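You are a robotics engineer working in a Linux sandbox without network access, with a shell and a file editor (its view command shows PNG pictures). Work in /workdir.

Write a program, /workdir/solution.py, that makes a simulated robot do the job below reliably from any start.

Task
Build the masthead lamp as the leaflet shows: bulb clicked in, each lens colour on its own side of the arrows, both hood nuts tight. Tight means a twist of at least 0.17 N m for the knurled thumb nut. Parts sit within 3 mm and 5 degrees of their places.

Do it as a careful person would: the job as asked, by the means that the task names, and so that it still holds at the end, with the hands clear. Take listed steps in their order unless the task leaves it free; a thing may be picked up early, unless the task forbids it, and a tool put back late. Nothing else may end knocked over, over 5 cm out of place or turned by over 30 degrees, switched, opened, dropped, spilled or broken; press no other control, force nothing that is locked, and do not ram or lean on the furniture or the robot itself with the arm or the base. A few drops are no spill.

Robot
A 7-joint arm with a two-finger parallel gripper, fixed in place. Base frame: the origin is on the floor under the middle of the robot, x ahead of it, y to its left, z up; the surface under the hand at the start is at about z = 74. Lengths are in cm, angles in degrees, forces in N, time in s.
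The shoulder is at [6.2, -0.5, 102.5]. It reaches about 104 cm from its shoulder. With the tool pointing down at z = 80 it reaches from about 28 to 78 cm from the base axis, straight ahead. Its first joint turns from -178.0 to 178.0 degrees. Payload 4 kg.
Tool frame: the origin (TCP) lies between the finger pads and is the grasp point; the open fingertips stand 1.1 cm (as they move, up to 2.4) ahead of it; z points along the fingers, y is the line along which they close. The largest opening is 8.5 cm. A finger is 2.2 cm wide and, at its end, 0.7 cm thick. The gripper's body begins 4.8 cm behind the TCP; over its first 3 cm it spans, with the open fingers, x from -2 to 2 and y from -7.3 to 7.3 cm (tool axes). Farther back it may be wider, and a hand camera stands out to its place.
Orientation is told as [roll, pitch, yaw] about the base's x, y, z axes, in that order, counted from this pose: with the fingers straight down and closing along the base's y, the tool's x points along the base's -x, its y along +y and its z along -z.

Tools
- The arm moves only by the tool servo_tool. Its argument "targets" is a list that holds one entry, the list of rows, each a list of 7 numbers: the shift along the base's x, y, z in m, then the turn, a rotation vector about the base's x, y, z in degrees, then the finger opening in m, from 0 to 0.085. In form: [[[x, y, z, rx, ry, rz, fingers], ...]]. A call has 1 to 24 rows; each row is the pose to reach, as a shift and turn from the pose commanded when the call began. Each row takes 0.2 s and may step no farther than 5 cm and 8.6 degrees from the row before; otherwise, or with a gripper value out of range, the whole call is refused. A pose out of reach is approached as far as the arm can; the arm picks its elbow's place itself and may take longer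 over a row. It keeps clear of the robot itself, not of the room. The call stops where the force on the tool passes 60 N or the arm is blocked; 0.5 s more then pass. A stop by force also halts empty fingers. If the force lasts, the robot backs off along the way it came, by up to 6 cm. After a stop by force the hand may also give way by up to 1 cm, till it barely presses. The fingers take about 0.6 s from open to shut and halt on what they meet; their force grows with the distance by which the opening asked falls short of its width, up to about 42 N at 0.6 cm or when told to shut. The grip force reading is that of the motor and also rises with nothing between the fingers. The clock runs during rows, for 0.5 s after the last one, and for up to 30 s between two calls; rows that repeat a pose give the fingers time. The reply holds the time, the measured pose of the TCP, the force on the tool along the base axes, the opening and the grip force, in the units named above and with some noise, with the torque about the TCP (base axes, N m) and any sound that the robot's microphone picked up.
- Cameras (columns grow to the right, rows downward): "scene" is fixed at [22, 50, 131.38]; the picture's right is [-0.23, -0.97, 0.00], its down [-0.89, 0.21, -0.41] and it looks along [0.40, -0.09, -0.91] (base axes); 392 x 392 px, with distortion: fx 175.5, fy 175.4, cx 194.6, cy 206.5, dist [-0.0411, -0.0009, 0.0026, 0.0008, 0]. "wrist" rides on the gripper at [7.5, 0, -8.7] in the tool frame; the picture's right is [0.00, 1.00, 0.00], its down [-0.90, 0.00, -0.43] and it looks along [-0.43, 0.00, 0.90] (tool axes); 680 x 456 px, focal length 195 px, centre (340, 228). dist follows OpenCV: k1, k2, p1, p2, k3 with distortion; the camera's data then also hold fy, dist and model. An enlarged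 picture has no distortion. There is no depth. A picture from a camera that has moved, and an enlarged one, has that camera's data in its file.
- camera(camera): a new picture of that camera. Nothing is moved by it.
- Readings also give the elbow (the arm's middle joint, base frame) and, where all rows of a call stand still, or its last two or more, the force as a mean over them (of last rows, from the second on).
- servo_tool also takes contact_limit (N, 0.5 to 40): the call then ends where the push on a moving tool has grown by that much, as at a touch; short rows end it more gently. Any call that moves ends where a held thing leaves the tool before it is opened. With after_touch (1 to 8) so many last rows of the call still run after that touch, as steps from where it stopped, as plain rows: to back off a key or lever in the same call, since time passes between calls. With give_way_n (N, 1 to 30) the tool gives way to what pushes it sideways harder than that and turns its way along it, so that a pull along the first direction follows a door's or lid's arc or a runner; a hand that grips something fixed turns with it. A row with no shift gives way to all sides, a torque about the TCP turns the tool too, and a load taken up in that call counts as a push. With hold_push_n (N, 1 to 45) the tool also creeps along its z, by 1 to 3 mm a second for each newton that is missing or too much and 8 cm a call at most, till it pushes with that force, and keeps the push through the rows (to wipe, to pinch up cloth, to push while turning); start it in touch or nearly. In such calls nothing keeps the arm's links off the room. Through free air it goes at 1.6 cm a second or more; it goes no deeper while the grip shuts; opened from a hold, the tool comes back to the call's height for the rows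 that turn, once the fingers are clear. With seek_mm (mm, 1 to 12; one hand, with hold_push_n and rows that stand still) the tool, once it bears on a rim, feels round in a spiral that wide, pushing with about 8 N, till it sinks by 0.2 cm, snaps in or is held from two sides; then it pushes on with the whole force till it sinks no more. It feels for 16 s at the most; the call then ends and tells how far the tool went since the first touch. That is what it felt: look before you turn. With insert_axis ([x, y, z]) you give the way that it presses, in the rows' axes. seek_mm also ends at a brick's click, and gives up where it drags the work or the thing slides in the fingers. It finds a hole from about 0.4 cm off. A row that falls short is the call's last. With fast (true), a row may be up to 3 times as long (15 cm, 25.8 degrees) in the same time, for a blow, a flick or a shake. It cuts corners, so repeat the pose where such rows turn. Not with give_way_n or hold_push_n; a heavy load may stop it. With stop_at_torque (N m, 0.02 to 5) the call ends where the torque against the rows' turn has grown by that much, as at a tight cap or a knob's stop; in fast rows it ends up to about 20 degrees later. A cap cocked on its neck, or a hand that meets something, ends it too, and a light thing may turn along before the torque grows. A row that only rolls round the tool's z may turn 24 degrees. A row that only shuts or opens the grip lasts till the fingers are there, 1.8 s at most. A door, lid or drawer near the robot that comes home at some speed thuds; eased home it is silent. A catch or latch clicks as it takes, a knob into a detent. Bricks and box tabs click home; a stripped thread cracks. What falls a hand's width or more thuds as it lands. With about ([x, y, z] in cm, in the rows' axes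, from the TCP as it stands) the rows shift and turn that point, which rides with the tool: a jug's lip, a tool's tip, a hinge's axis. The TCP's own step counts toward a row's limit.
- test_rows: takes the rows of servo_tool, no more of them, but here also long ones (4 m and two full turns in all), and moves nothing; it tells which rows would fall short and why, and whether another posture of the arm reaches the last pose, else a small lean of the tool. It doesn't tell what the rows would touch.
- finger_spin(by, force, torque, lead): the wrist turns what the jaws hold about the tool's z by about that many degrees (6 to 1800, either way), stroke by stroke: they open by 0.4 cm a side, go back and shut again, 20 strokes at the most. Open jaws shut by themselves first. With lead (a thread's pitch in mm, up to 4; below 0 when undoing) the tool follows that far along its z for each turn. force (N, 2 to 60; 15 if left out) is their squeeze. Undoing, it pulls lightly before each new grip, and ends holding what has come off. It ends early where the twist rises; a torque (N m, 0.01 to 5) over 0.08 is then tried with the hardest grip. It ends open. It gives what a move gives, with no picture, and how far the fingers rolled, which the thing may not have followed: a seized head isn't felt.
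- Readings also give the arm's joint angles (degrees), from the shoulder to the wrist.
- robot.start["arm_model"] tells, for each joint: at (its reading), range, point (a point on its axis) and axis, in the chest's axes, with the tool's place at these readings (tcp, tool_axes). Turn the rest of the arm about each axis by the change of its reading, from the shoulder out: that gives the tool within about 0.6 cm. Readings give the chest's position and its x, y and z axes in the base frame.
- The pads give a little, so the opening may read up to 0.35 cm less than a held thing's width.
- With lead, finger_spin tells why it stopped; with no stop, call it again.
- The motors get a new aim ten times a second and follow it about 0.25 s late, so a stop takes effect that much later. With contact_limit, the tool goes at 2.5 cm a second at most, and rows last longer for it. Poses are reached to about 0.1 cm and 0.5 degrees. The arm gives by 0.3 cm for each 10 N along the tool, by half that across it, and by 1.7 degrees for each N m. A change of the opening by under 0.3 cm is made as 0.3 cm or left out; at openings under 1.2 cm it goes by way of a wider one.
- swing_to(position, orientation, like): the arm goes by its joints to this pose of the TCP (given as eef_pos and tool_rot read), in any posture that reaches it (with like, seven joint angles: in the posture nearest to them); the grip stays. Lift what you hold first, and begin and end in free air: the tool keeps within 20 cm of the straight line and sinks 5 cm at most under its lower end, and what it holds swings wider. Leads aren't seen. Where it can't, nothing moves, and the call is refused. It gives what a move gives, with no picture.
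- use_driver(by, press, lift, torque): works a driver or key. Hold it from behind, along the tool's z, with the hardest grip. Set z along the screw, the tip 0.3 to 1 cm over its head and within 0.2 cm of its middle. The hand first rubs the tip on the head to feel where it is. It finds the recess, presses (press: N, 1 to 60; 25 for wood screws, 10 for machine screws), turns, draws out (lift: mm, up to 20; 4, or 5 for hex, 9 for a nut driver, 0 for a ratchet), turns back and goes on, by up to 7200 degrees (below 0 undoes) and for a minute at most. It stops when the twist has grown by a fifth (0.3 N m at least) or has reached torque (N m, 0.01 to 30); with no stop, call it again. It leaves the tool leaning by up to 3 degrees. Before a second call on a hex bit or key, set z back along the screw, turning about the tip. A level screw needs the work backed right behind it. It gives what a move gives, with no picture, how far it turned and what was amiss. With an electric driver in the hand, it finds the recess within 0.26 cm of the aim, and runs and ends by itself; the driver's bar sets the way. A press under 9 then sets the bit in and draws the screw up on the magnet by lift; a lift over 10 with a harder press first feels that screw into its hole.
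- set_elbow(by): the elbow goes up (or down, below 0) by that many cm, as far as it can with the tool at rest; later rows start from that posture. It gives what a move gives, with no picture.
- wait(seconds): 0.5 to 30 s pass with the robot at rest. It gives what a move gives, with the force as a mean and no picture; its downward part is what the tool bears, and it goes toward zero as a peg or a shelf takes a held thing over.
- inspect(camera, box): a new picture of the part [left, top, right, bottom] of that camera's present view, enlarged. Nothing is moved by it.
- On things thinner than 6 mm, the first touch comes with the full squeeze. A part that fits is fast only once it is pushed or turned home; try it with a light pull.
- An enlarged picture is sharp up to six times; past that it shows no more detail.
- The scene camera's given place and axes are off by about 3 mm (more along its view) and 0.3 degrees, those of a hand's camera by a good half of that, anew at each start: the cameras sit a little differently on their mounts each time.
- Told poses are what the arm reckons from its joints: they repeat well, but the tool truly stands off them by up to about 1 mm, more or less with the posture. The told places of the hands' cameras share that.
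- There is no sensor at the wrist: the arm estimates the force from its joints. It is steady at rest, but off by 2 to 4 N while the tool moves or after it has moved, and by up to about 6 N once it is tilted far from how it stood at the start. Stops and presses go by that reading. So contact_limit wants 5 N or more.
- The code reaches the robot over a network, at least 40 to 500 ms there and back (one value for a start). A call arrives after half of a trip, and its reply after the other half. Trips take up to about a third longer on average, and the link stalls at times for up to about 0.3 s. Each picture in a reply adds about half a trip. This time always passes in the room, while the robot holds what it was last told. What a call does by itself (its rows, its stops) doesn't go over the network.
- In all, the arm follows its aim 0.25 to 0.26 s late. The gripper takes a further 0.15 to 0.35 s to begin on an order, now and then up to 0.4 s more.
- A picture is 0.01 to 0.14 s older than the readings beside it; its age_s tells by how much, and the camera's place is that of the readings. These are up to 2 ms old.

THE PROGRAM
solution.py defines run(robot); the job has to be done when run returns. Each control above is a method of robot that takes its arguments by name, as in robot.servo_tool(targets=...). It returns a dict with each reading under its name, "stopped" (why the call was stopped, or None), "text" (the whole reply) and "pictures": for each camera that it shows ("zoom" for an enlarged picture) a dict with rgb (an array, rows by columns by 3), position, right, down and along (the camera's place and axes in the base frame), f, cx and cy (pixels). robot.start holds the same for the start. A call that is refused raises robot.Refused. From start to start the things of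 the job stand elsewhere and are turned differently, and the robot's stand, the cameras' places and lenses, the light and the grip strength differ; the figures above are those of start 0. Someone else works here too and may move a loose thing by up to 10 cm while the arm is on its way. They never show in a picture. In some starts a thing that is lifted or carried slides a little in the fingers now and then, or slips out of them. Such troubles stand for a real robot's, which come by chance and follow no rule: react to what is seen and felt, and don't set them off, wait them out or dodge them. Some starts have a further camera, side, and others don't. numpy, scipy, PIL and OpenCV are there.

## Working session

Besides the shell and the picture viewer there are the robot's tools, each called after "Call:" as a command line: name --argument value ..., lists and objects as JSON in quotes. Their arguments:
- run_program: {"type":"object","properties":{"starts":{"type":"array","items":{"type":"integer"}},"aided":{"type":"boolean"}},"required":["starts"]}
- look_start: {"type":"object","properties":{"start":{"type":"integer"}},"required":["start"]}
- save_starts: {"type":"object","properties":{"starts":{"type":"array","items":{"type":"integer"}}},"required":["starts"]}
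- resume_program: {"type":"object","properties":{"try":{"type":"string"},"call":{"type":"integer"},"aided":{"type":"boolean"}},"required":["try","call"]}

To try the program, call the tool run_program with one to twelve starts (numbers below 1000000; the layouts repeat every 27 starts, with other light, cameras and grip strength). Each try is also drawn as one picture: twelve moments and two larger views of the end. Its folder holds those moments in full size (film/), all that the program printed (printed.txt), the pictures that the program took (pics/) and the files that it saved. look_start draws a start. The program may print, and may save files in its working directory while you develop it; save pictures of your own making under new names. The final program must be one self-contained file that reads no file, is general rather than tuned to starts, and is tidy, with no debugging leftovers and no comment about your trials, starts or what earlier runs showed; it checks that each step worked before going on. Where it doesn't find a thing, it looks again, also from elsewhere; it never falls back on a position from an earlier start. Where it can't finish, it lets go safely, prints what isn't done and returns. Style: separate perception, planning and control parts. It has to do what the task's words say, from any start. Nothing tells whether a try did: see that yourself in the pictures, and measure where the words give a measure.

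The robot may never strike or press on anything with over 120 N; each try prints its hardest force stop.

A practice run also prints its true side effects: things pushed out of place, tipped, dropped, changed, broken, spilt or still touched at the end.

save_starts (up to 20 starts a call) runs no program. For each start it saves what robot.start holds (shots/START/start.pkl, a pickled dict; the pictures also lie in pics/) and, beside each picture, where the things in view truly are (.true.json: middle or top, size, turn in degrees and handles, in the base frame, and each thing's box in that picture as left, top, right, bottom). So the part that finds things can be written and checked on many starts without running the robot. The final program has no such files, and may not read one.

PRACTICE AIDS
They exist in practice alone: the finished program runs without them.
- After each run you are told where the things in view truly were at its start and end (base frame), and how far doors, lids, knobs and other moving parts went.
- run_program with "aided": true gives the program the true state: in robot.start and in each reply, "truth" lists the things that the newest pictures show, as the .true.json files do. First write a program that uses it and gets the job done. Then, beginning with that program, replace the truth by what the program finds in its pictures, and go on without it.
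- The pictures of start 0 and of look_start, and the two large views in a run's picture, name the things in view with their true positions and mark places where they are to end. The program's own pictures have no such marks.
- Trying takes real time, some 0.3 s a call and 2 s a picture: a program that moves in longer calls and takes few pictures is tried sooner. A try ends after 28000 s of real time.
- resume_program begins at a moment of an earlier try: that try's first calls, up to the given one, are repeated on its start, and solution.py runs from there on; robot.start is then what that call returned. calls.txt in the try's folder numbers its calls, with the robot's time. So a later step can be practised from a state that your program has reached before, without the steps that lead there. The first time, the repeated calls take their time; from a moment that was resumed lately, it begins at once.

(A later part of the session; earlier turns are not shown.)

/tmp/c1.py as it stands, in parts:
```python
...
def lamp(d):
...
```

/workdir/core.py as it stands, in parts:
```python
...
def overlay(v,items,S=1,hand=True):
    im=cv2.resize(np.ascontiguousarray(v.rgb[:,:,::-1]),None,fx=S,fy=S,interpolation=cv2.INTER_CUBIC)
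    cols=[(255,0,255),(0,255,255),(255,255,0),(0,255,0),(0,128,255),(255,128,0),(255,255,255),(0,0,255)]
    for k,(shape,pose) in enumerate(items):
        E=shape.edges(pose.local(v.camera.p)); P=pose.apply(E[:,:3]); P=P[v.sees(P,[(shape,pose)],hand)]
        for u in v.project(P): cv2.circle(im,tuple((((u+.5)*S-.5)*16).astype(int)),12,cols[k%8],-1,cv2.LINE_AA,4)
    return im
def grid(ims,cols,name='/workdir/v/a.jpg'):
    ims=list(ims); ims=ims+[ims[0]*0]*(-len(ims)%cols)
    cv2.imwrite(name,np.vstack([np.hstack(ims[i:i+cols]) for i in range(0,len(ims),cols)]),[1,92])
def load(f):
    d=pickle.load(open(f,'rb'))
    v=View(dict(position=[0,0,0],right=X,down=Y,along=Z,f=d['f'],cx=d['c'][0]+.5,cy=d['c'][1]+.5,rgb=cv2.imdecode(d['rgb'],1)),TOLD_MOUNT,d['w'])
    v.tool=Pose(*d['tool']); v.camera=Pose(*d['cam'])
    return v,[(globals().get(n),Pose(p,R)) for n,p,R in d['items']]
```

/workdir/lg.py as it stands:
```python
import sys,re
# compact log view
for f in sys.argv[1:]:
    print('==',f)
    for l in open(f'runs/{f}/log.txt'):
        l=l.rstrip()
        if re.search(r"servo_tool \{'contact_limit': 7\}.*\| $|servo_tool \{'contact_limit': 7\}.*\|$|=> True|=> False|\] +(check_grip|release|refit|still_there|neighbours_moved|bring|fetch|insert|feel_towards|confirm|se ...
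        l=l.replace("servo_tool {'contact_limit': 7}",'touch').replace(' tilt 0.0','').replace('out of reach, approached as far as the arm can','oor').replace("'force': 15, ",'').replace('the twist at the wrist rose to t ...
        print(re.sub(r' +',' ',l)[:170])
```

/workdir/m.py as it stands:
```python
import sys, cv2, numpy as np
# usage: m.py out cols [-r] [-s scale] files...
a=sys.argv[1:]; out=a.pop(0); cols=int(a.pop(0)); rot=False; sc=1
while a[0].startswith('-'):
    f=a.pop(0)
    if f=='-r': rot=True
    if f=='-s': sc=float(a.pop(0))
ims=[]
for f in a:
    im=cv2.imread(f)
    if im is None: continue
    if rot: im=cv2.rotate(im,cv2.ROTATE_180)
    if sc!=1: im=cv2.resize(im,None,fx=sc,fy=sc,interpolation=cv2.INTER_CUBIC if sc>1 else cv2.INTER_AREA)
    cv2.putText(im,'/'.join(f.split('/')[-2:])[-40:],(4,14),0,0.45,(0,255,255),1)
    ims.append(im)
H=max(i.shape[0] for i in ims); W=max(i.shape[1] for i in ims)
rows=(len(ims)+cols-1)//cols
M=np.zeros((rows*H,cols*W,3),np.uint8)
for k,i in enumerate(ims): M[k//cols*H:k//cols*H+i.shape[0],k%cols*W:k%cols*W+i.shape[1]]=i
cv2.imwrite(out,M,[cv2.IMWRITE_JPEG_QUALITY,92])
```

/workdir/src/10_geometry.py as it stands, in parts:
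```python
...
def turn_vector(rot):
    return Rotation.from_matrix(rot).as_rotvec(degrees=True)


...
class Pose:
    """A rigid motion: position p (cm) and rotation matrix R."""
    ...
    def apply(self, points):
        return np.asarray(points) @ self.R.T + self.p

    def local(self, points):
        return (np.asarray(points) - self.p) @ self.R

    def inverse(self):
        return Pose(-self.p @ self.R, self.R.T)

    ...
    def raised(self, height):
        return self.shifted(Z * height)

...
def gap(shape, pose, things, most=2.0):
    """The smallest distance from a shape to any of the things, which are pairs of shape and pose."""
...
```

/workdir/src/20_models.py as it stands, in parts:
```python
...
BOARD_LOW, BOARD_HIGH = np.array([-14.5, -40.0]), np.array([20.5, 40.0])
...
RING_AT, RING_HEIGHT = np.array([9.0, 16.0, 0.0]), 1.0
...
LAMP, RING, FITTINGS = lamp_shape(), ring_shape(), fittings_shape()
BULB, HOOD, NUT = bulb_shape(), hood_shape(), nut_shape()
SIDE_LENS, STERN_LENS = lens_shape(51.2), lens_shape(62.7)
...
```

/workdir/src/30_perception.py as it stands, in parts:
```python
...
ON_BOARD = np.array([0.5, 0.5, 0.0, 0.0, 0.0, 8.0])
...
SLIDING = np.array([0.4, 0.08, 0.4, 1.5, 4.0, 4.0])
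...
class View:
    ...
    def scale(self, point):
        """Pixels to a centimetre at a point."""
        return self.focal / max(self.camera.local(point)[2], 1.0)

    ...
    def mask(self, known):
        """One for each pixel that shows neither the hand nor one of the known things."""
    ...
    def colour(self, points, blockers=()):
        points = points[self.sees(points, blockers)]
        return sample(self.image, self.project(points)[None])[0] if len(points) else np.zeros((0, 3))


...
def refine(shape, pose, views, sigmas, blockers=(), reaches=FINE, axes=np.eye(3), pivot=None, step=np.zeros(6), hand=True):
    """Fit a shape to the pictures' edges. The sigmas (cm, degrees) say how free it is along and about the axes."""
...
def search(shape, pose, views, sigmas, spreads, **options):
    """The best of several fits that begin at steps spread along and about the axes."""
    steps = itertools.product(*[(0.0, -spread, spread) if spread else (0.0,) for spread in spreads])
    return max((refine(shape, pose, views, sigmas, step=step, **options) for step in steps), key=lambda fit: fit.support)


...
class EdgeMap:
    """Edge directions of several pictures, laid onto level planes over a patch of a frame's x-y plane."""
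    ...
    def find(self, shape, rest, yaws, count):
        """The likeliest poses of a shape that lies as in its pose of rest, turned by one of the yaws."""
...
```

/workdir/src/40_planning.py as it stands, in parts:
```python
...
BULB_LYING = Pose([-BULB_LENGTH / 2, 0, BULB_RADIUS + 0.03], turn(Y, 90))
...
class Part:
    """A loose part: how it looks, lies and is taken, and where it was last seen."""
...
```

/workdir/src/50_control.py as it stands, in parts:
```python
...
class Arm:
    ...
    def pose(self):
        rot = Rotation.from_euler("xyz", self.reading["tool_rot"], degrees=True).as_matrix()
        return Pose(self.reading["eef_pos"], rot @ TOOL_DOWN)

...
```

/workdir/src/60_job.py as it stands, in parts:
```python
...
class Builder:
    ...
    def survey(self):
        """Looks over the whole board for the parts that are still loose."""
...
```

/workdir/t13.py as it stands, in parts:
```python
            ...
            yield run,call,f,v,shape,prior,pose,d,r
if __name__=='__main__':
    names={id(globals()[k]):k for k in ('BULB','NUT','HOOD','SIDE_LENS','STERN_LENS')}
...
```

Call:
run_program --starts '[1,2,4,5,8,9,10,11,12,13,14,15]'

```text
start 1: the program ran to its end; ended at 816 s after 231 calls; force stops 0; side effects: none; picture: runs/025_start1/film.png
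truly, at the start (base frame, cm): red sector lens middle [44.2, 35.4, 78.2], turned -69.0 degrees; green sector lens middle [15.7, 59.9, 78.2], turned 82.0 degrees; white sector lens middle [3.8, 61.4, 78.2], turned -7.0 degrees; lamp hood middle [50.2, 22.8, 76.8], turned -142.0 degrees; masthead bulb middle [34.3, 28.7, 76.2], turned 69.0 degrees; knurled thumb nut middle [22.5, 53.0, 75.9], turned -45.0 degrees; knurled thumb nut middle [10.9, 48.1, 75.9], turned 2.0 degrees; masthead lamp base middle [34.3, 48.5, 81.1], turned -45.0 degrees; lamp work board middle [32.2, 46.3, 75.1], turned -45.0 degrees
truly, at the end (base frame, cm): red sector lens middle [35.0, 45.0, 82.2], turned -79.0 degrees; lamp hood middle [33.7, 47.9, 86.8], turned -45.0 degrees; knurled thumb nut middle [32.1, 53.8, 86.4], turned -73.0 degrees; knurled thumb nut middle [39.6, 46.2, 86.4], turned -78.0 degrees; masthead lamp base middle [34.3, 48.5, 81.1], turned -45.0 degrees; lamp work board middle [32.2, 46.3, 75.1], turned -45.0 degrees; masthead lamp leaflet middle [57.2, 66.6, 87.3], turned -57.0 degrees
The lamp is built.

start 2: the program ran to its end; ended at 730 s after 220 calls; force stops 0; side effects: none; picture: runs/025_start2/film.png
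truly, at the start (base frame, cm): red sector lens middle [57.8, 34.0, 78.2], turned 51.0 degrees; green sector lens middle [10.0, 58.1, 78.2], turned 42.0 degrees; white sector lens middle [20.9, 68.4, 78.2], turned -78.0 degrees; lamp hood middle [53.8, 19.0, 76.8], turned -155.0 degrees; masthead bulb middle [25.3, 44.0, 76.2], turned 97.0 degrees; knurled thumb nut middle [30.0, 39.4, 75.9], turned 58.0 degrees; knurled thumb nut middle [25.5, 58.6, 75.9], turned -120.0 degrees
truly, at the end (base frame, cm): white sector lens middle [43.7, 50.7, 82.2], turned 45.0 degrees; lamp hood middle [40.8, 47.9, 86.8], turned -45.0 degrees; knurled thumb nut middle [46.7, 46.2, 86.4], turned -55.0 degrees; knurled thumb nut middle [39.1, 53.8, 86.4], turned 24.0 degrees; masthead lamp base middle [41.4, 48.5, 81.1], turned -45.0 degrees; lamp work board middle [39.2, 46.3, 75.1], turned -45.0 degrees; masthead lamp leaflet middle [59.6, 70.3, 87.3], turned -36.0 degrees
The lamp is built.

start 4: the program ran to its end; ended at 791 s after 238 calls; force stops 0; side effects: none; picture: runs/025_start4/film.png
truly, at the start (base frame, cm): red sector lens middle [72.2, 30.2, 78.2], turned 125.0 degrees; green sector lens middle [19.9, 72.0, 78.2], turned 29.0 degrees; white sector lens middle [12.4, 65.6, 78.2], turned 79.0 degrees; lamp hood middle [51.3, 24.1, 76.8], turned 32.0 degrees; masthead bulb middle [30.3, 40.9, 76.2], turned -144.0 degrees; knurled thumb nut middle [26.4, 37.9, 75.9], turned -169.0 degrees; knurled thumb nut middle [12.7, 54.6, 75.9], turned 179.0 degrees; masthead lamp base middle [41.3, 48.5, 81.1], turned -45.0 degrees; lamp work board middle [39.2, 46.3, 75.1], turned -45.0 degrees
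truly, at the end (base frame, cm): red sector lens middle [42.1, 45.1, 82.2], turned -79.0 degrees; lamp hood middle [40.8, 47.9, 86.8], turned -45.0 degrees; knurled thumb nut middle [46.7, 46.2, 86.4], turned -131.0 degrees; knurled thumb nut middle [39.1, 53.8, 86.4], turned -171.0 degrees; masthead lamp base middle [41.4, 48.5, 81.1], turned -45.0 degrees; lamp work board middle [39.2, 46.3, 75.1], turned -45.0 degrees; masthead lamp leaflet middle [60.4, 68.4, 87.3], turned -37.0 degrees
The lamp is built.

start 5: the program ran to its end; ended at 965 s after 307 calls; force stops 0; side effects: none; picture: runs/025_start5/film.png
truly, at the start (base frame, cm): red sector lens middle [50.9, 31.2, 78.2], turned -91.0 degrees; green sector lens middle [10.6, 59.5, 78.2], turned -29.0 degrees; white sector lens middle [19.1, 63.9, 78.2], turned -131.0 degrees; lamp hood middle [54.6, 9.5, 76.8], turned 14.0 degrees; masthead bulb middle [41.0, 27.4, 76.2], turned 48.0 degrees; knurled thumb nut middle [24.4, 49.5, 75.9], turned -64.0 degrees; knurled thumb nut middle [34.3, 26.2, 75.9], turned -50.0 degrees; masthead lamp base middle [41.3, 41.4, 81.1], turned -45.0 degrees; lamp work board middle [39.2, 39.3, 75.1], turned -45.0 degrees
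truly, at the end (base frame, cm): green sector lens middle [38.0, 42.1, 82.2], turned 169.0 degrees; lamp hood middle [40.8, 40.8, 86.8], turned -45.0 degrees; knurled thumb nut middle [39.1, 46.7, 86.4], turned -47.0 degrees; knurled thumb nut middle [46.7, 39.2, 86.4], turned -117.0 degrees; masthead lamp base middle [41.4, 41.4, 81.1], turned -45.0 degrees; lamp work board middle [39.2, 39.3, 75.1], turned -45.0 degrees; masthead lamp leaflet middle [60.7, 60.7, 87.3], turned -48.0 degrees
The lamp is built.

start 8: the program ran to its end; ended at 169 s after 65 calls; force stops 0; side effects: none; picture: runs/025_start8/film.png
truly, at the start (base frame, cm): red sector lens middle [39.5, 23.6, 78.2], turned 128.0 degrees; green sector lens middle [6.3, 44.0, 78.2], turned -109.0 degrees; white sector lens middle [26.6, 25.5, 78.2], turned 25.0 degrees; lamp hood middle [51.0, 12.2, 76.8], turned -42.0 degrees; masthead bulb middle [65.1, 12.9, 76.2], turned 18.0 degrees; knurled thumb nut middle [29.9, 64.1, 75.9], turned -152.0 degrees; knurled thumb nut middle [20.0, 42.9, 75.9], turned 7.0 degrees; masthead lamp base middle [37.8, 37.8, 81.1], turned -45.0 degrees; lamp work board middle [35.7, 35.7, 75.1], turned -45.0 degrees; masthead lamp leaflet middle [53.4, 59.9, 87.3], turned -43.0 degrees
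truly, at the end (base frame, cm): red sector lens middle [39.5, 23.6, 78.2], turned 128.0 degrees; green sector lens middle [6.3, 44.0, 78.2], turned -109.0 degrees; white sector lens middle [26.6, 25.5, 78.2], turned 25.0 degrees; lamp hood middle [51.0, 12.2, 76.8], turned -42.0 degrees; masthead bulb middle [65.1, 12.9, 76.2], turned 18.0 degrees; knurled thumb nut middle [29.9, 64.1, 75.9], turned -152.0 degrees; knurled thumb nut middle [20.0, 42.9, 75.9], turned 7.0 degrees; masthead lamp base middle [37.8, 37.8, 81.1], turned -45.0 degrees; lamp work board middle [35.7, 35.7, 75.1], turned -45.0 degrees
28 Trouble: the bulb was not found.
35 Trouble: the bulb was not found.
42 Trouble: the bulb was not found.
49 Trouble: the bulb was not found.
56 Trouble: the bulb was not found.
63 Trouble: the bulb was not found.
Not done: put the bulb in; click the bulb home; fit the red lens; fit the green lens; fit the white lens; fit the hood; start the left nut; tighten the left nut; start the right nut; tighten the right nut.

start 9: the program ran to its end; ended at 728 s after 210 calls; force stops 0; side effects: none; picture: runs/025_start9/film.png
truly, at the start (base frame, cm): red sector lens middle [76.5, 10.9, 78.2], turned -76.0 degrees; green sector lens middle [35.2, 39.5, 78.2], turned 118.0 degrees; white sector lens middle [33.2, 27.9, 78.2], turned -89.0 degrees; lamp hood middle [60.6, 5.8, 76.8], turned -81.0 degrees; masthead bulb middle [57.9, 25.0, 76.2], turned -122.0 degrees; knurled thumb nut middle [24.7, 56.0, 75.9], turned 99.0 degrees; knurled thumb nut middle [34.7, 45.6, 75.9], turned -130.0 degrees; masthead lamp base middle [48.4, 34.3, 81.1], turned -45.0 degrees; lamp work board middle [46.3, 32.2, 75.1], turned -45.0 degrees
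truly, at the end (base frame, cm): lamp hood middle [47.8, 33.7, 86.8], turned -45.0 degrees; knurled thumb nut middle [46.2, 39.7, 86.4], turned 119.0 degrees; knurled thumb nut middle [53.8, 32.1, 86.4], turned 136.0 degrees; masthead lamp base middle [48.4, 34.3, 81.1], turned -45.0 degrees; lamp work board middle [46.3, 32.2, 75.1], turned -45.0 degrees; masthead lamp leaflet middle [70.3, 52.3, 87.3], turned -54.0 degrees
The lamp is built.

start 10: the program ran to its end; ended at 1246 s after 412 calls; force stops 0; side effects: none; picture: runs/025_start10/film.png
truly, at the start (base frame, cm): red sector lens middle [50.5, -41.6, 78.2], turned -132.0 degrees; green sector lens middle [32.9, 7.4, 78.2], turned 111.0 degrees; white sector lens middle [32.0, -0.9, 78.2], turned 130.0 degrees; lamp hood middle [35.6, -32.8, 76.8], turned 8.0 degrees; masthead bulb middle [37.9, -15.5, 76.2], turned -148.0 degrees; knurled thumb nut middle [46.4, 32.0, 75.9], turned 128.0 degrees; knurled thumb nut middle [50.3, 26.0, 75.9], turned -127.0 degrees; masthead lamp base middle [48.5, -5.0, 81.1], turned -90.0 degrees; lamp work board middle [45.5, -5.0, 75.1], turned -90.0 degrees
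truly, at the end (base frame, cm): green sector lens middle [46.5, -2.1, 82.2], turned 124.0 degrees; lamp hood middle [47.7, -5.0, 86.8], turned -90.0 degrees; knurled thumb nut middle [50.7, 0.3, 86.4], turned -156.0 degrees; knurled thumb nut middle [50.7, -10.4, 86.4], turned 132.0 degrees; masthead lamp base middle [48.5, -5.0, 81.1], turned -90.0 degrees; lamp work board middle [45.5, -5.0, 75.1], turned -90.0 degrees; masthead lamp leaflet middle [75.0, 2.8, 87.3], turned -95.0 degrees
135 Trouble: the bulb could not be taken.
226 Trouble: the bulb could not be taken.
The lamp is built.

start 11: the program ran to its end; ended at 765 s after 252 calls; force stops 0; side effects: none; picture: runs/025_start11/film.png
truly, at the start (base frame, cm): red sector lens middle [69.0, 19.4, 78.2], turned 155.0 degrees; green sector lens middle [10.4, 49.5, 78.2], turned -106.0 degrees; white sector lens middle [28.0, 55.2, 78.2], turned 107.0 degrees; lamp hood middle [55.4, 9.0, 76.8], turned 147.0 degrees; masthead bulb middle [42.6, 20.2, 76.3], turned -127.0 degrees; knurled thumb nut middle [29.2, 29.9, 75.9], turned 125.0 degrees; knurled thumb nut middle [35.3, 23.7, 75.9], turned 91.0 degrees; masthead lamp base middle [44.9, 37.8, 81.1], turned -45.0 degrees; lamp work board middle [42.8, 35.7, 75.1], turned -45.0 degrees
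truly, at the end (base frame, cm): lamp hood middle [44.3, 37.3, 86.8], turned -44.0 degrees; knurled thumb nut middle [42.7, 43.2, 86.4], turned 161.0 degrees; knurled thumb nut middle [50.2, 35.6, 86.4], turned 15.0 degrees; masthead lamp base middle [44.9, 37.8, 81.1], turned -45.0 degrees; lamp work board middle [42.8, 35.7, 75.1], turned -45.0 degrees; masthead lamp leaflet middle [68.9, 53.5, 87.3], turned -39.0 degrees
106 Trouble: the red lens did not go into its place.
The lamp is built.

start 12: the program ran to its end; ended at 797 s after 229 calls; force stops 0; side effects: none; picture: runs/025_start12/film.png
truly, at the start (base frame, cm): red sector lens middle [42.4, 20.2, 78.2], turned 134.0 degrees; green sector lens middle [17.6, 65.8, 78.2], turned -117.0 degrees; white sector lens middle [13.9, 43.6, 78.2], turned -112.0 degrees; lamp hood middle [57.0, 17.3, 76.8], turned 151.0 degrees; masthead bulb middle [30.6, 45.9, 76.2], turned -106.0 degrees; knurled thumb nut middle [12.5, 61.2, 75.9], turned 6.0 degrees; knurled thumb nut middle [34.4, 23.1, 75.9], turned -120.0 degrees; masthead lamp base middle [41.4, 41.4, 81.1], turned -45.0 degrees; lamp work board middle [39.2, 39.2, 75.1], turned -45.0 degrees; masthead lamp leaflet middle [63.9, 57.4, 87.3], turned -38.0 degrees
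truly, at the end (base frame, cm): green sector lens middle [37.9, 42.1, 82.2], turned 169.0 degrees; lamp hood middle [40.8, 40.8, 86.8], turned -44.0 degrees; knurled thumb nut middle [39.1, 46.7, 86.4], turned 11.0 degrees; knurled thumb nut middle [46.7, 39.2, 86.4], turned 158.0 degrees; masthead lamp base middle [41.4, 41.4, 81.1], turned -45.0 degrees; lamp work board middle [39.2, 39.2, 75.1], turned -45.0 degrees; masthead lamp leaflet middle [63.9, 57.4, 87.3], turned -38.0 degrees
The lamp is built.

start 13: the program ran to its end; ended at 831 s after 246 calls; force stops 0; side effects: none; picture: runs/025_start13/film.png
truly, at the start (base frame, cm): red sector lens middle [47.5, 7.2, 78.2], turned -160.0 degrees; green sector lens middle [14.3, 46.2, 78.2], turned 10.0 degrees; white sector lens middle [26.7, 43.7, 78.2], turned -43.0 degrees; lamp hood middle [61.9, -1.1, 76.8], turned 94.0 degrees; masthead bulb middle [50.4, 17.7, 76.2], turned 8.0 degrees; knurled thumb nut middle [40.7, 14.8, 75.9], turned 84.0 degrees; knurled thumb nut middle [24.7, 24.1, 75.9], turned 82.0 degrees; masthead lamp base middle [44.9, 30.8, 81.1], turned -45.0 degrees; lamp work board middle [42.8, 28.7, 75.1], turned -45.0 degrees
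truly, at the end (base frame, cm): green sector lens middle [41.5, 31.5, 82.2], turned 168.0 degrees; lamp hood middle [44.3, 30.3, 86.8], turned -45.0 degrees; knurled thumb nut middle [50.3, 28.6, 86.4], turned 29.0 degrees; knurled thumb nut middle [42.7, 36.1, 86.4], turned 161.0 degrees; masthead lamp base middle [44.9, 30.8, 81.1], turned -45.0 degrees; lamp work board middle [42.8, 28.7, 75.1], turned -45.0 degrees; masthead lamp leaflet middle [60.3, 53.3, 87.3], turned -51.0 degrees
158 Trouble: the hood is not between the fingers.
The lamp is built.

start 14: the program ran to its end; ended at 945 s after 283 calls; force stops 0; side effects: none; picture: runs/025_start14/film.png
truly, at the start (base frame, cm): red sector lens middle [73.2, 23.4, 78.2], turned 145.0 degrees; green sector lens middle [21.3, 61.1, 78.2], turned -4.0 degrees; white sector lens middle [27.0, 58.3, 78.2], turned 137.0 degrees; lamp hood middle [53.5, 18.6, 76.8], turned 13.0 degrees; masthead bulb middle [33.0, 34.5, 76.2], turned -47.0 degrees; knurled thumb nut middle [43.1, 31.5, 75.9], turned -86.0 degrees; knurled thumb nut middle [23.0, 40.5, 75.9], turned 69.0 degrees; masthead lamp base middle [44.9, 44.9, 81.1], turned -45.0 degrees; lamp work board middle [42.8, 42.8, 75.1], turned -45.0 degrees
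truly, at the end (base frame, cm): red sector lens middle [45.6, 41.4, 82.2], turned -78.0 degrees; green sector lens middle [41.5, 45.6, 82.2], turned 169.0 degrees; white sector lens middle [47.1, 47.2, 82.2], turned 45.0 degrees; lamp hood middle [44.3, 44.3, 86.8], turned -44.0 degrees; masthead bulb middle [44.9, 44.9, 82.2], turned -168.0 degrees; knurled thumb nut middle [42.7, 50.3, 86.4], turned -36.0 degrees; knurled thumb nut middle [50.3, 42.7, 86.4], turned -14.0 degrees; masthead lamp base middle [44.9, 44.9, 81.1], turned -45.0 degrees; lamp work board middle [42.8, 42.8, 75.1], turned -45.0 degrees; masthead lamp leaflet middle [66.4, 62.2, 87.3], turned -39.0 degrees
31 Trouble: the bulb is not between the fingers.
The lamp is built.

start 15: the program ran to its end; ended at 781 s after 241 calls; force stops 0; side effects: none; picture: runs/025_start15/film.png
truly, at the start (base frame, cm): red sector lens middle [70.3, 26.5, 78.2], turned 126.0 degrees; green sector lens middle [18.2, 63.0, 78.2], turned 59.0 degrees; white sector lens middle [21.9, 69.6, 78.2], turned -148.0 degrees; lamp hood middle [53.8, 20.1, 76.8], turned -20.0 degrees; masthead bulb middle [48.2, 34.9, 76.2], turned -110.0 degrees; knurled thumb nut middle [25.9, 46.8, 75.9], turned 93.0 degrees; knurled thumb nut middle [30.8, 36.1, 75.9], turned -153.0 degrees
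truly, at the end (base frame, cm): green sector lens middle [37.9, 49.1, 82.2], turned 169.0 degrees; lamp hood middle [40.7, 47.8, 86.8], turned -45.0 degrees; knurled thumb nut middle [39.1, 53.8, 86.4], turned 105.0 degrees; knurled thumb nut middle [46.7, 46.2, 86.4], turned 160.0 degrees; masthead lamp base middle [41.4, 48.5, 81.1], turned -45.0 degrees; lamp work board middle [39.2, 46.3, 75.1], turned -45.0 degrees; masthead lamp leaflet middle [58.5, 71.6, 87.3], turned -44.0 degrees
155 Trouble: the part slipped out of the fingers.
The lamp is built.
```

```bash
cd /workdir; python3 lg.py 025_start8 | head -24; ls runs/025_start8/o*survey.jpg | head -3; python3 m.py v/a.jpg 2 $(ls runs/025_start8/o*survey.jpg | head -3); python3 lg.py 025_start10 | sed -n 14,75p | cut -c1-130
```

```text
== 025_start8
[0 0s] get_ready
[0 0s] find_bench
[4 9s] lamp [37.91 37.98 75.3 ]
[4 9s] calibrate_camera
[16 30s] calib [-0.1 0.05 -0.06] 0.76 [37.94 37.83 75.22] -135.03704413720328
[16 30s] survey
[22 43s] find hood ('0.80/395', 'P([ 7.93 27.48 0. ] 3.0)')
[22 43s] find red lens ('0.86/213', 'P([ 9.29 14.84 0. ] -97.2)')
[22 43s] find green lens ('0.82/213', 'P([ 14.68 -28.1 0. ] 25.9)')
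[22 43s] find white lens ('0.84/270', 'P([19.67 -0.28 0. ] 160.1)')
[22 43s] find bulb None
[22 43s] find nut ('0.81/231', 'P([-13.05 -24.17 0. ] -3.0)')
[22 43s] find nut ('0.75/230', 'P([ 8.96 -16.16 0. ] 5.9)')
[22 43s] fit_bulb
[22 43s] seek bulb
[22 43s] survey
[28 61s] find hood ('0.81/395', 'P([ 7.94 27.48 0. ] 3.0)')
[28 61s] find red lens ('0.88/213', 'P([ 9.28 14.86 0. ] -96.9)')
[28 61s] find green lens ('0.82/213', 'P([ 14.7 -28.09 0. ] 25.6)')
[28 61s] find white lens ('0.82/270', 'P([19.67 -0.28 0. ] 160.2)')
[28 61s] find bulb None
[28 61s] find nut ('0.79/231', 'P([-13.03 -24.16 0. ] 3.8)')
[28 61s] find nut ('0.71/232', 'P([ 8.98 -16.17 0. ] -0.9)')
runs/025_start8/o001_survey.jpg
runs/025_start8/o002_survey.jpg
runs/025_start8/o003_survey.jpg
[23 44s] find nut ('0.84/231', 'P([ -1.79 -30.94 0. ] -1.8)')
[23 44s] find nut ('0.80/210', 'P([ 2.11 -36.92 0. ] 5.8)')
[23 44s] fit_bulb
[23 44s] choose -> None 0.0s
[23 44s] detour -> ['G(tilt 90 cost 0.6 op 2.9)', 'P([-3.93 13.8 1.05] 31.9 tilt 90.0)'] 0.3s
[25 58s] find bulb ('0.91/180', 'P([8.66 9.23 1.08] 32.5 tilt 90.0)')
[26 58s] refine HOOD 0.78/112 d(tool) [-0.01 -0.06 -0. ] [-0. -0. 0.11]
[26 58s] refine SIDE_LENS 0.87/106 d(tool) [-0. -0.02 -0. ] [ 0. 0. -0.23]
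[26 58s] refine STERN_LENS 0.88/112 d(tool) [ 0.01 -0.05 -0. ] [ 0. 0. -0.03]
[26 58s] take bulb G(tilt 90 cost 0.6 op 2.9)
[29 66s] refine BULB 0.87/176 d(tool) [0.03 0.01 0. ] [ 0. 0. -0.36]
[30 68s] set_down P([-3.93 13.8 1.05] 31.9 tilt 90.0)
[33 73s] refine BULB 0.91/133 d(tool) [0.01 0.03 0.02] [-0. -0.09 0.01]
[33 73s] search BULB 0.92/133 d(tool) [-0.03 0.03 0.1 ] [ 0. -0.09 0. ]
[36 79s] > touch at [-1.43 15.44 2.53] F [-0.8, 0.2, 0.4] w 2.09 | stopped in row 10: touch
[36 81s] => -0.01
[38 86s] choose -> ['G(tilt 45 cost 0.0 op 3.5)', 'P([ 9. 16. 0.] -30.0)'] 0.1s
[40 90s] find bulb ('0.87/162', 'P([-3.88 13.76 1.08] 32.0 tilt 90.0)')
[41 90s] refine HOOD 0.00/0 d(tool) [0. 0. 0.] [0. 0. 0.]
[41 90s] refine SIDE_LENS 0.68/11 d(tool) [ 0.01 -0.04 0.01] [ 0.54 -0. -0.54]
[41 90s] take bulb G(tilt 45 cost 0.0 op 3.5)
[44 98s] refine BULB 0.86/160 d(tool) [-0.01 0.02 -0.01] [-0.14 -0. 0.14]
[49 108s] refine BULB 0.89/112 d(tool) [-0.01 0.03 -0.01] [ 0.03 -0.23 -0.28]
[49 108s] search BULB 0.90/113 d(tool) [ 0.02 0.03 -0.07] [-0.11 -0.59 -0.58]
[52 112s] refine RING 0.93/83 d(tool) [ 0.01 -0.02 -0. ] [ 0. -0. 0.]
[53 114s] => -0.03
[54 116s] => -0.04
[56 120s] choose -> ['G(tilt 0 cost 0.0 op 3.4)', 'P([0. 0. 4.85] -60.0)'] 1.9s
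[58 126s] find bulb None
[58 126s] seek bulb
[58 126s] survey
[65 137s] find hood ('0.81/394', 'P([12.96 27.02 0. ] 98.5)')
[65 137s] find red lens ('0.92/135', 'P([-4.45 33.92 0. ] 47.7)')
[65 137s] find green lens ('0.83/282', 'P([14.26 -9.1 0. ] -68.9)')
[65 137s] find white lens ('0.86/327', 'P([14.44 -1.62 0. ] -49.3)')
[65 137s] find bulb None
[65 137s] find nut ('0.85/231', 'P([ -1.81 -30.95 0. ] 6.0)')
[65 137s] find nut ('0.77/212', 'P([ 2.12 -36.91 0. ] 8.2)')
[67 152s] search BULB 0.86/138 d(tool) [ 0.05 -0.07 0.02] [ 0.24 0.01 -0.02]
[67 152s] search BULB 0.83/138 d(tool) [ 0. -0.05 0.48] [-0.08 -2.91 -0. ]
[67 152s] search BULB 0.60/137 d(tool) [ 0.08 -0.05 0.18] [-1.02 -1.44 -0. ]
[67 152s] search BULB 0.49/138 d(tool) [ 0.01 -0.07 0.39] [ 0.07 -2.91 -0. ]
[67 152s] => P([ 8.95 15.92 -0.02] -30.0 tilt 0.2)
[67 152s] choose -> ['G(tilt 0 cost 0.0 op 3.4)', 'P([0. 0. 4.85] -60.0)'] 1.9s
[69 156s] find bulb None
[69 156s] seek bulb
[69 156s] survey
[76 168s] find hood ('0.82/394', 'P([12.96 27.02 0. ] 98.4)')
[76 168s] find red lens ('0.91/135', 'P([-4.45 33.91 0. ] 47.7)')
[76 168s] find green lens ('0.82/285', 'P([14.28 -9.09 0. ] -69.0)')
[76 168s] find white lens ('0.83/327', 'P([14.44 -1.62 0. ] -49.5)')
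[76 168s] find bulb None
[76 168s] find nut ('0.83/230', 'P([ -1.79 -30.95 0. ] 8.1)')
[76 168s] find nut ('0.77/209', 'P([ 2.12 -36.93 0. ] 7.0)')
[78 182s] search BULB 0.87/138 d(tool) [ 0.02 -0.08 0.04] [ 0.59 -0.14 -0.01]
[78 182s] search BULB 0.84/138 d(tool) [ 0. -0.05 0.54] [-0. -2.38 0.01]
[78 182s] search BULB 0.61/138 d(tool) [ 0.03 -0.07 0.32] [-0.16 -1.45 0. ]
[78 182s] search BULB 0.50/137 d(tool) [ 0.06 -0.08 0.33] [ 0.26 -1.61 0.01]
[78 182s] => P([ 8.98 15.9 -0.04] -30.0 tilt 0.6)
[78 182s] choose -> ['G(tilt 0 cost 0.0 op 3.4)', 'P([0. 0. 4.85] -60.0)'] 1.6s
[80 186s] find bulb None
[80 186s] seek bulb
```

View /workdir/v/a.jpg

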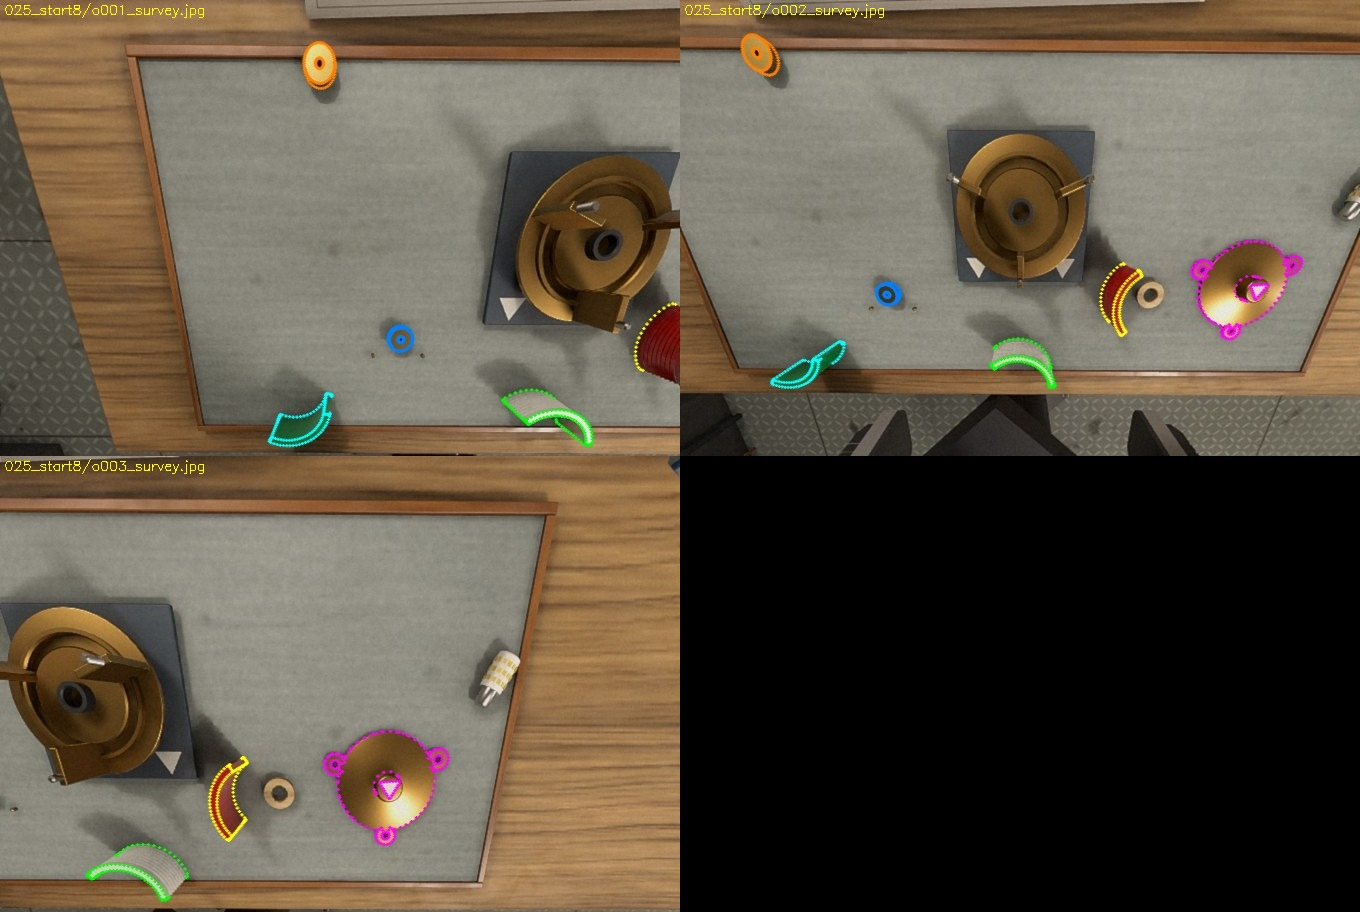

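```bash
cd /workdir && cat > t14.py <<'EOF'
from core import *
def state(run):
    return pickle.load(open(sorted(glob.glob(f'runs/{run}/state*.pkl'))[0],'rb'))
def explain(part, views, frame, low, high, cell, known, grey):
    hints = []
    for view in views:
        size = 2 * int(part.margin * view.scale(frame.apply([*np.add(low, high) / 2, 0]))) + 3
        tinted = part.tint(*np.moveaxis(view.image / grey, 2, 0)).astype(np.float32)
        hints.append(cv2.dilate(tinted * view.mask(known), np.ones((size, size))))
    edge_map = EdgeMap(views, frame, low, high, cell, known, hints)
    fits = [refine(part.shape, guess, views, ON_BOARD, known) for rest in part.rests for guess in edge_map.find(part.shape, rest, part.yaws, 8)]
    for fit in sorted(fits, key=lambda fit: -fit.support)[:5]:
        skin = fit.pose.apply(part.shape.skin)
        colours = np.vstack([view.colour(skin, [(part.shape, fit.pose), *known]) for view in views])
        print(f'{fit.support:.2f}/{fit.count}',frame.local(fit.pose.apply(part.shape.middle)),fit.pose.R[2,2].round(1),'gap',round(gap(part.shape, fit.pose, known),2),'tint',part.tint(*(colours / grey).T).mean().round(3) if len(colours) else None)
    return hints
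if __name__=='__main__':
    bulb=Part("bulb", BULB, is_yellow, [BULB_LYING, Pose()], [], margin=2.2)
    st=state('025_start8'); lamp=Pose(*st['lamp'])
    L=[load(f) for f in sorted(glob.glob('runs/025_start8/o*survey.pkl'))[:3]]
    views=[v for v,_ in L]
    known=[(LAMP,lamp),(FITTINGS,lamp),(RING,lamp@Pose(RING_AT))]+L[0][1][:4]
    print(lamp.local([65.1,12.9,76.2]),st['grey'])
    h=explain(bulb,views,lamp,BOARD_LOW,BOARD_HIGH,0.25,known,st['grey'])
    ims=[cv2.resize((views[2].rgb[150:300,430:580,::-1]).copy(),None,fx=3,fy=3),cv2.resize((views[2].rgb*h[2][...,None]*views[2].mask(known)[...,None]).astype(np.uint8)[150:300,430:580,::-1].copy(),None,fx=3,fy=3)]
    st=state('025_start10'); lamp=Pose(*st['lamp'])
    fs=[f for f in sorted(glob.glob('runs/025_start10/o*find.pkl')) if not load(f)[1]]
    v,_=load(fs[0]); known=[(LAMP,lamp),(FITTINGS,lamp),(RING,lamp@Pose(RING_AT))]
    print(st['grey'])
    explain(bulb,[v],lamp@Pose(RING_AT),[-3,-3],[3,3],0.2,known,st['grey'])
    ims.append(v.rgb[:450,115:565,::-1])
    grid(ims,3)
EOF
python3 t14.py
```

```text
[-1.6  36.83  0.98] [139.04 137.32 124.98]
0.42/285 [-0.76 36.01  1.08] 0.0 gap 0.86 tint 0.027
0.39/363 [  9.05 -15.97   1.08] 0.0 gap 0.58 tint 0.453
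0.37/363 [  8.71 -16.31   1.08] 0.0 gap 0.86 tint 0.421
0.34/285 [-12.76 -24.05   2.28] 1.0 gap 0.3 tint 0.907
0.34/285 [-12.76 -24.05   2.28] 1.0 gap 0.3 tint 0.913
[150.37 143.14 126.08]
0.55/136 [ 0.46 -0.33  2.28] 1.0 gap -0.44 tint 0.226
0.55/136 [ 0.46 -0.33  2.28] 1.0 gap -0.44 tint 0.23
0.54/136 [ 0.45 -0.33  2.28] 1.0 gap -0.44 tint 0.264
0.54/136 [ 0.45 -0.33  2.28] 1.0 gap -0.44 tint 0.27
0.54/136 [ 0.45 -0.33  2.28] 1.0 gap -0.44 tint 0.276
```

View /workdir/v/a.jpg

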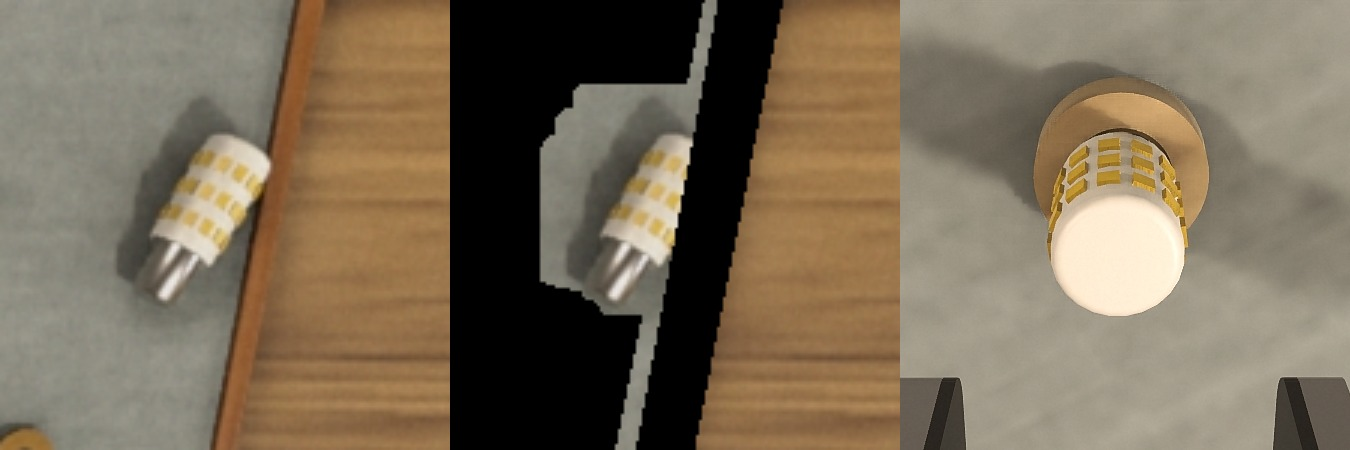

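```bash
cd /workdir && python3 lg.py 025_start11 | awk '/fit_lens red/{f=1} /fit_lens green/{f=0} f' | grep -v "find \(hood\|green\|white\|nut\)" | cut -c1-140 | head -70; python3 lg.py 025_start15 | grep -B8 -A16 MISHAP | cut -c1-170
```

```text
[75 131s] fit_lens red lens 56.25
[75 131s] choose -> ['G(tilt 0 cost 0.0 op 2.4)', 'P([0. 0. 3.96] 56.2)'] 0.3s
[78 137s] > set_elbow {'by': 15} at [-3.77 29.46 9.9 ] F [-0.1, -1.0, 0.7] w 2.41 | oor: row 1
[79 139s] find red lens ('0.84/87', 'P([-5.25 33.44 0. ] -70.2)')
[80 139s] refine HOOD 0.70/75 d(tool) [ 0.08 -0.06 0. ] [ 0. -0. -0.11]
[80 139s] take red lens G(tilt 0 cost 0.0 op 2.4)
[83 142s] refine SIDE_LENS 0.87/81 d(tool) [-0.01 -0. 0. ] [-0. 0. -0.12]
[88 153s] refine SIDE_LENS 0.47/60 d(tool) [0. 0.03 0. ] [-0.25 0. 0.34]
[88 153s] search SIDE_LENS 0.72/62 d(tool) [0.25 0.02 0.44] [-0.06 -2.45 2.84]
[91 157s] refine LAMP 0.78/306 d(tool) [ 0. -0.02 0. ] [ 0. 0. -0.05]
[92 157s] > touch at [ 2.84 3.64 12.01] F [-0.2, -0.6, 2.4] w 0.81 | stopped in row 20: touch
[92 161s] => 0.91
[95 164s] refine SIDE_LENS 0.69/61 d(tool) [-0. 0. -0.] [ 0.21 -0.06 -0.23]
[95 164s] search SIDE_LENS 0.75/62 d(tool) [-0.14 0.01 0.42] [ 0.22 0.11 -1.54]
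[98 168s] refine LAMP 0.79/306 d(tool) [ 0.02 -0.01 -0.01] [ 0. 0. -0.03]
[99 168s] > touch at [ 2.79 3.65 12.01] F [-1.3, -0.1, 2.0] w 0.81 | stopped in row 20: touch
[99 172s] => 0.89
[102 175s] refine SIDE_LENS 0.71/61 d(tool) [ 0. -0.02 0. ] [ 0.04 -0.05 0.45]
[102 175s] search SIDE_LENS 0.79/62 d(tool) [-0.2 0.03 0.61] [ 0.08 0.38 -2.12]
[105 179s] refine LAMP 0.79/308 d(tool) [ 0.01 -0.01 -0.02] [ 0. 0. -0.06]
[106 179s] > touch at [ 2.86 3.69 12.01] F [-0.3, -1.0, 2.5] w 0.81 | stopped in row 20: touch
[106 183s] => 0.89
[106 183s] MISHAP the red lens did not go into its place
[106 183s] recover
[107 184s] set_down P([-5.25 33.44 0. ] -70.2)
[111 194s] refine SIDE_LENS 0.66/61 d(tool) [-0.02 0.01 -0.01] [ 0.09 -0.2 -0.13]
[111 194s] search SIDE_LENS 0.79/60 d(tool) [-0.3 0.01 0.86] [-0.01 0.37 -2.26]
[114 197s] > touch at [-3.88 29.46 7.28] F [-0.8, 0.1, 3.1] w 0.81 | stopped in row 10: touch
[114 200s] => 0.10
[116 202s] fit_lens red lens 56.25
[116 202s] choose -> ['G(tilt 0 cost 0.0 op 2.4)', 'P([0. 0. 3.96] 56.2)'] 0.3s
[118 204s] find red lens ('0.83/91', 'P([-5.18 33.42 0. ] -69.7)')
[119 204s] refine HOOD 0.71/72 d(tool) [ 0.07 -0.06 0. ] [ 0. 0. -0.23]
[119 204s] take red lens G(tilt 0 cost 0.0 op 2.4)
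[122 207s] refine SIDE_LENS 0.86/81 d(tool) [-0.02 -0.02 -0. ] [-0. 0. -0.16]
[127 218s] refine SIDE_LENS 0.52/61 d(tool) [-0.01 0.03 -0. ] [-0.08 -0.04 0.1 ]
[127 218s] search SIDE_LENS 0.83/61 d(tool) [0.02 0.05 0.43] [-0.4 -0.03 -0.02]
[130 221s] refine LAMP 0.79/296 d(tool) [ 0.03 -0.02 0. ] [-0. -0. -0.01]
[131 226s] => -0.06
[132 227s] => 0.00
[133 227s] > touch at [ 2.25 3.48 10.32] F [-0.4, -1.1, 2.5] w 0.81 | stopped in row 4: touch
[133 229s] => 0.01
[136 232s] search SIDE_LENS 0.85/78 d(tool) [ 0.09 -0.01 -0.16] [-1. 0.3 0.3]
[136 232s] => P([-0.08 0.1 4.05] 56.0 tilt 1.0)
[148 279s] search STERN_LENS 0.89/78 d(tool) [-0.05 -0.01 0.07] [-0.39 -0.32 0.32]
[148 279s] => P([ 0.01 -0.09 3.91] 179.7 tilt 0.5)
[148 279s] fit_hood
[148 279s] choose -> ['G(tilt 0 cost 0.0 op 4.4)', 'P([0. 0. 9.9] 0.0)'] 0.1s
[150 282s] find hood ('0.83/185', 'P([10.42 28.54 0. ] 24.9)')
[150 282s] take hood G(tilt 0 cost 0.0 op 4.4)
[153 287s] refine HOOD 0.82/174 d(tool) [-0.01 0.03 0. ] [ 0. 0. -0.]
[155 288s] > servo_tool {} at [10.35 28.54 8.79] F [0.2, 0.7, 0.1] w 0.0 | stopped in row 6: the held thing left the tool; the commanded pose is now the measured one
[155 290s] MISHAP the part slipped out of the fingers
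[155 290s] recover
[158 293s] fit_hood
[158 293s] seek hood
[158 293s] survey
[164 301s] find hood ('0.84/396', 'P([10.39 28.45 0. ] 24.9)')
[164 301s] find nut ('0.84/347', 'P([16.18 1.31 0. ] -0.8)')
[164 301s] find nut ('0.82/346', 'P([12.04 -9.66 0. ] -1.6)')
[164 301s] choose -> ['G(tilt 0 cost 0.0 op 4.4)', 'P([0. 0. 9.9] 0.0)'] 0.0s
[166 310s] find hood ('0.85/186', 'P([10.4 28.48 0. ] 25.0)')
[166 310s] take hood G(tilt 0 cost 0.0 op 4.4)
[169 314s] refine HOOD 0.82/174 d(tool) [-0. 0.02 -0. ] [ 0. -0. -0.]
[173 322s] refine HOOD 0.81/149 d(tool) [-0.01 -0.02 0.02] [ 0.17 -0.04 0.15]
[173 322s] search HOOD 0.81/149 d(tool) [-0.03 -0.02 0.06] [-0.05 -0.08 0.01]
[176 324s] refine LAMP 0.81/90 d(tool) [-0.01 -0.01 -0. ] [ 0. 0. -0.02]
[177 326s] => -0.03
[178 326s] > touch at [ 0.07 -0.03 13.85] F [-0.1, 0.7, -0.9] w 2.76 | stopped in row 9: touch
```

```bash
cd /workdir && cat > t15.py <<'EOF'
from core import *
fs=sorted(glob.glob('runs/025_start11/o*_find_in_fingers.pkl')); tk=sorted(glob.glob('runs/025_start11/o*_take.pkl'))
tk=[f for f in tk if load(f)[1][0][0] is SIDE_LENS][0]
v0,[(shape,p0)]=load(tk); grip=v0.tool.inverse()@p0
fs=[f for f in fs if f>tk][:8:2]
ims=[]
for f in fs:
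    v,[(s,p)]=load(f); opt=dict(axes=v.tool.R,pivot=v.tool.apply(Z*1.5))
    print(f); best=None
    for dz in np.arange(0,2.1,0.35):
        fit=search(shape,(v.tool@grip).raised(-dz),[v],SLIDING,[0.4,0,0,0,0,3],**opt)
        d=(fit.pose.apply(shape.middle)-(v.tool@grip).apply(shape.middle))@v.tool.R
        print(f'  {dz:.2f} {fit.support:.2f}/{fit.count}',d,turn_vector(fit.pose.R@(v.tool@grip).R.T)@v.tool.R)
        if not best or fit.support>best.support: best=fit
    ims.append(overlay(v,[(shape,best.pose)]))
grid(ims[:2],2)
EOF
python3 t15.py
```

```text
Traceback (most recent call last):
  File "/workdir/t15.py", line 3, in <module>
    tk=[f for f in tk if load(f)[1][0][0] is SIDE_LENS][0]
       ~~~~~~~~~~~~~~~~~~~~~~~~~~~~~~~~~~~~~~~~~~~~~~~~^^^
IndexError: list index out of range
```

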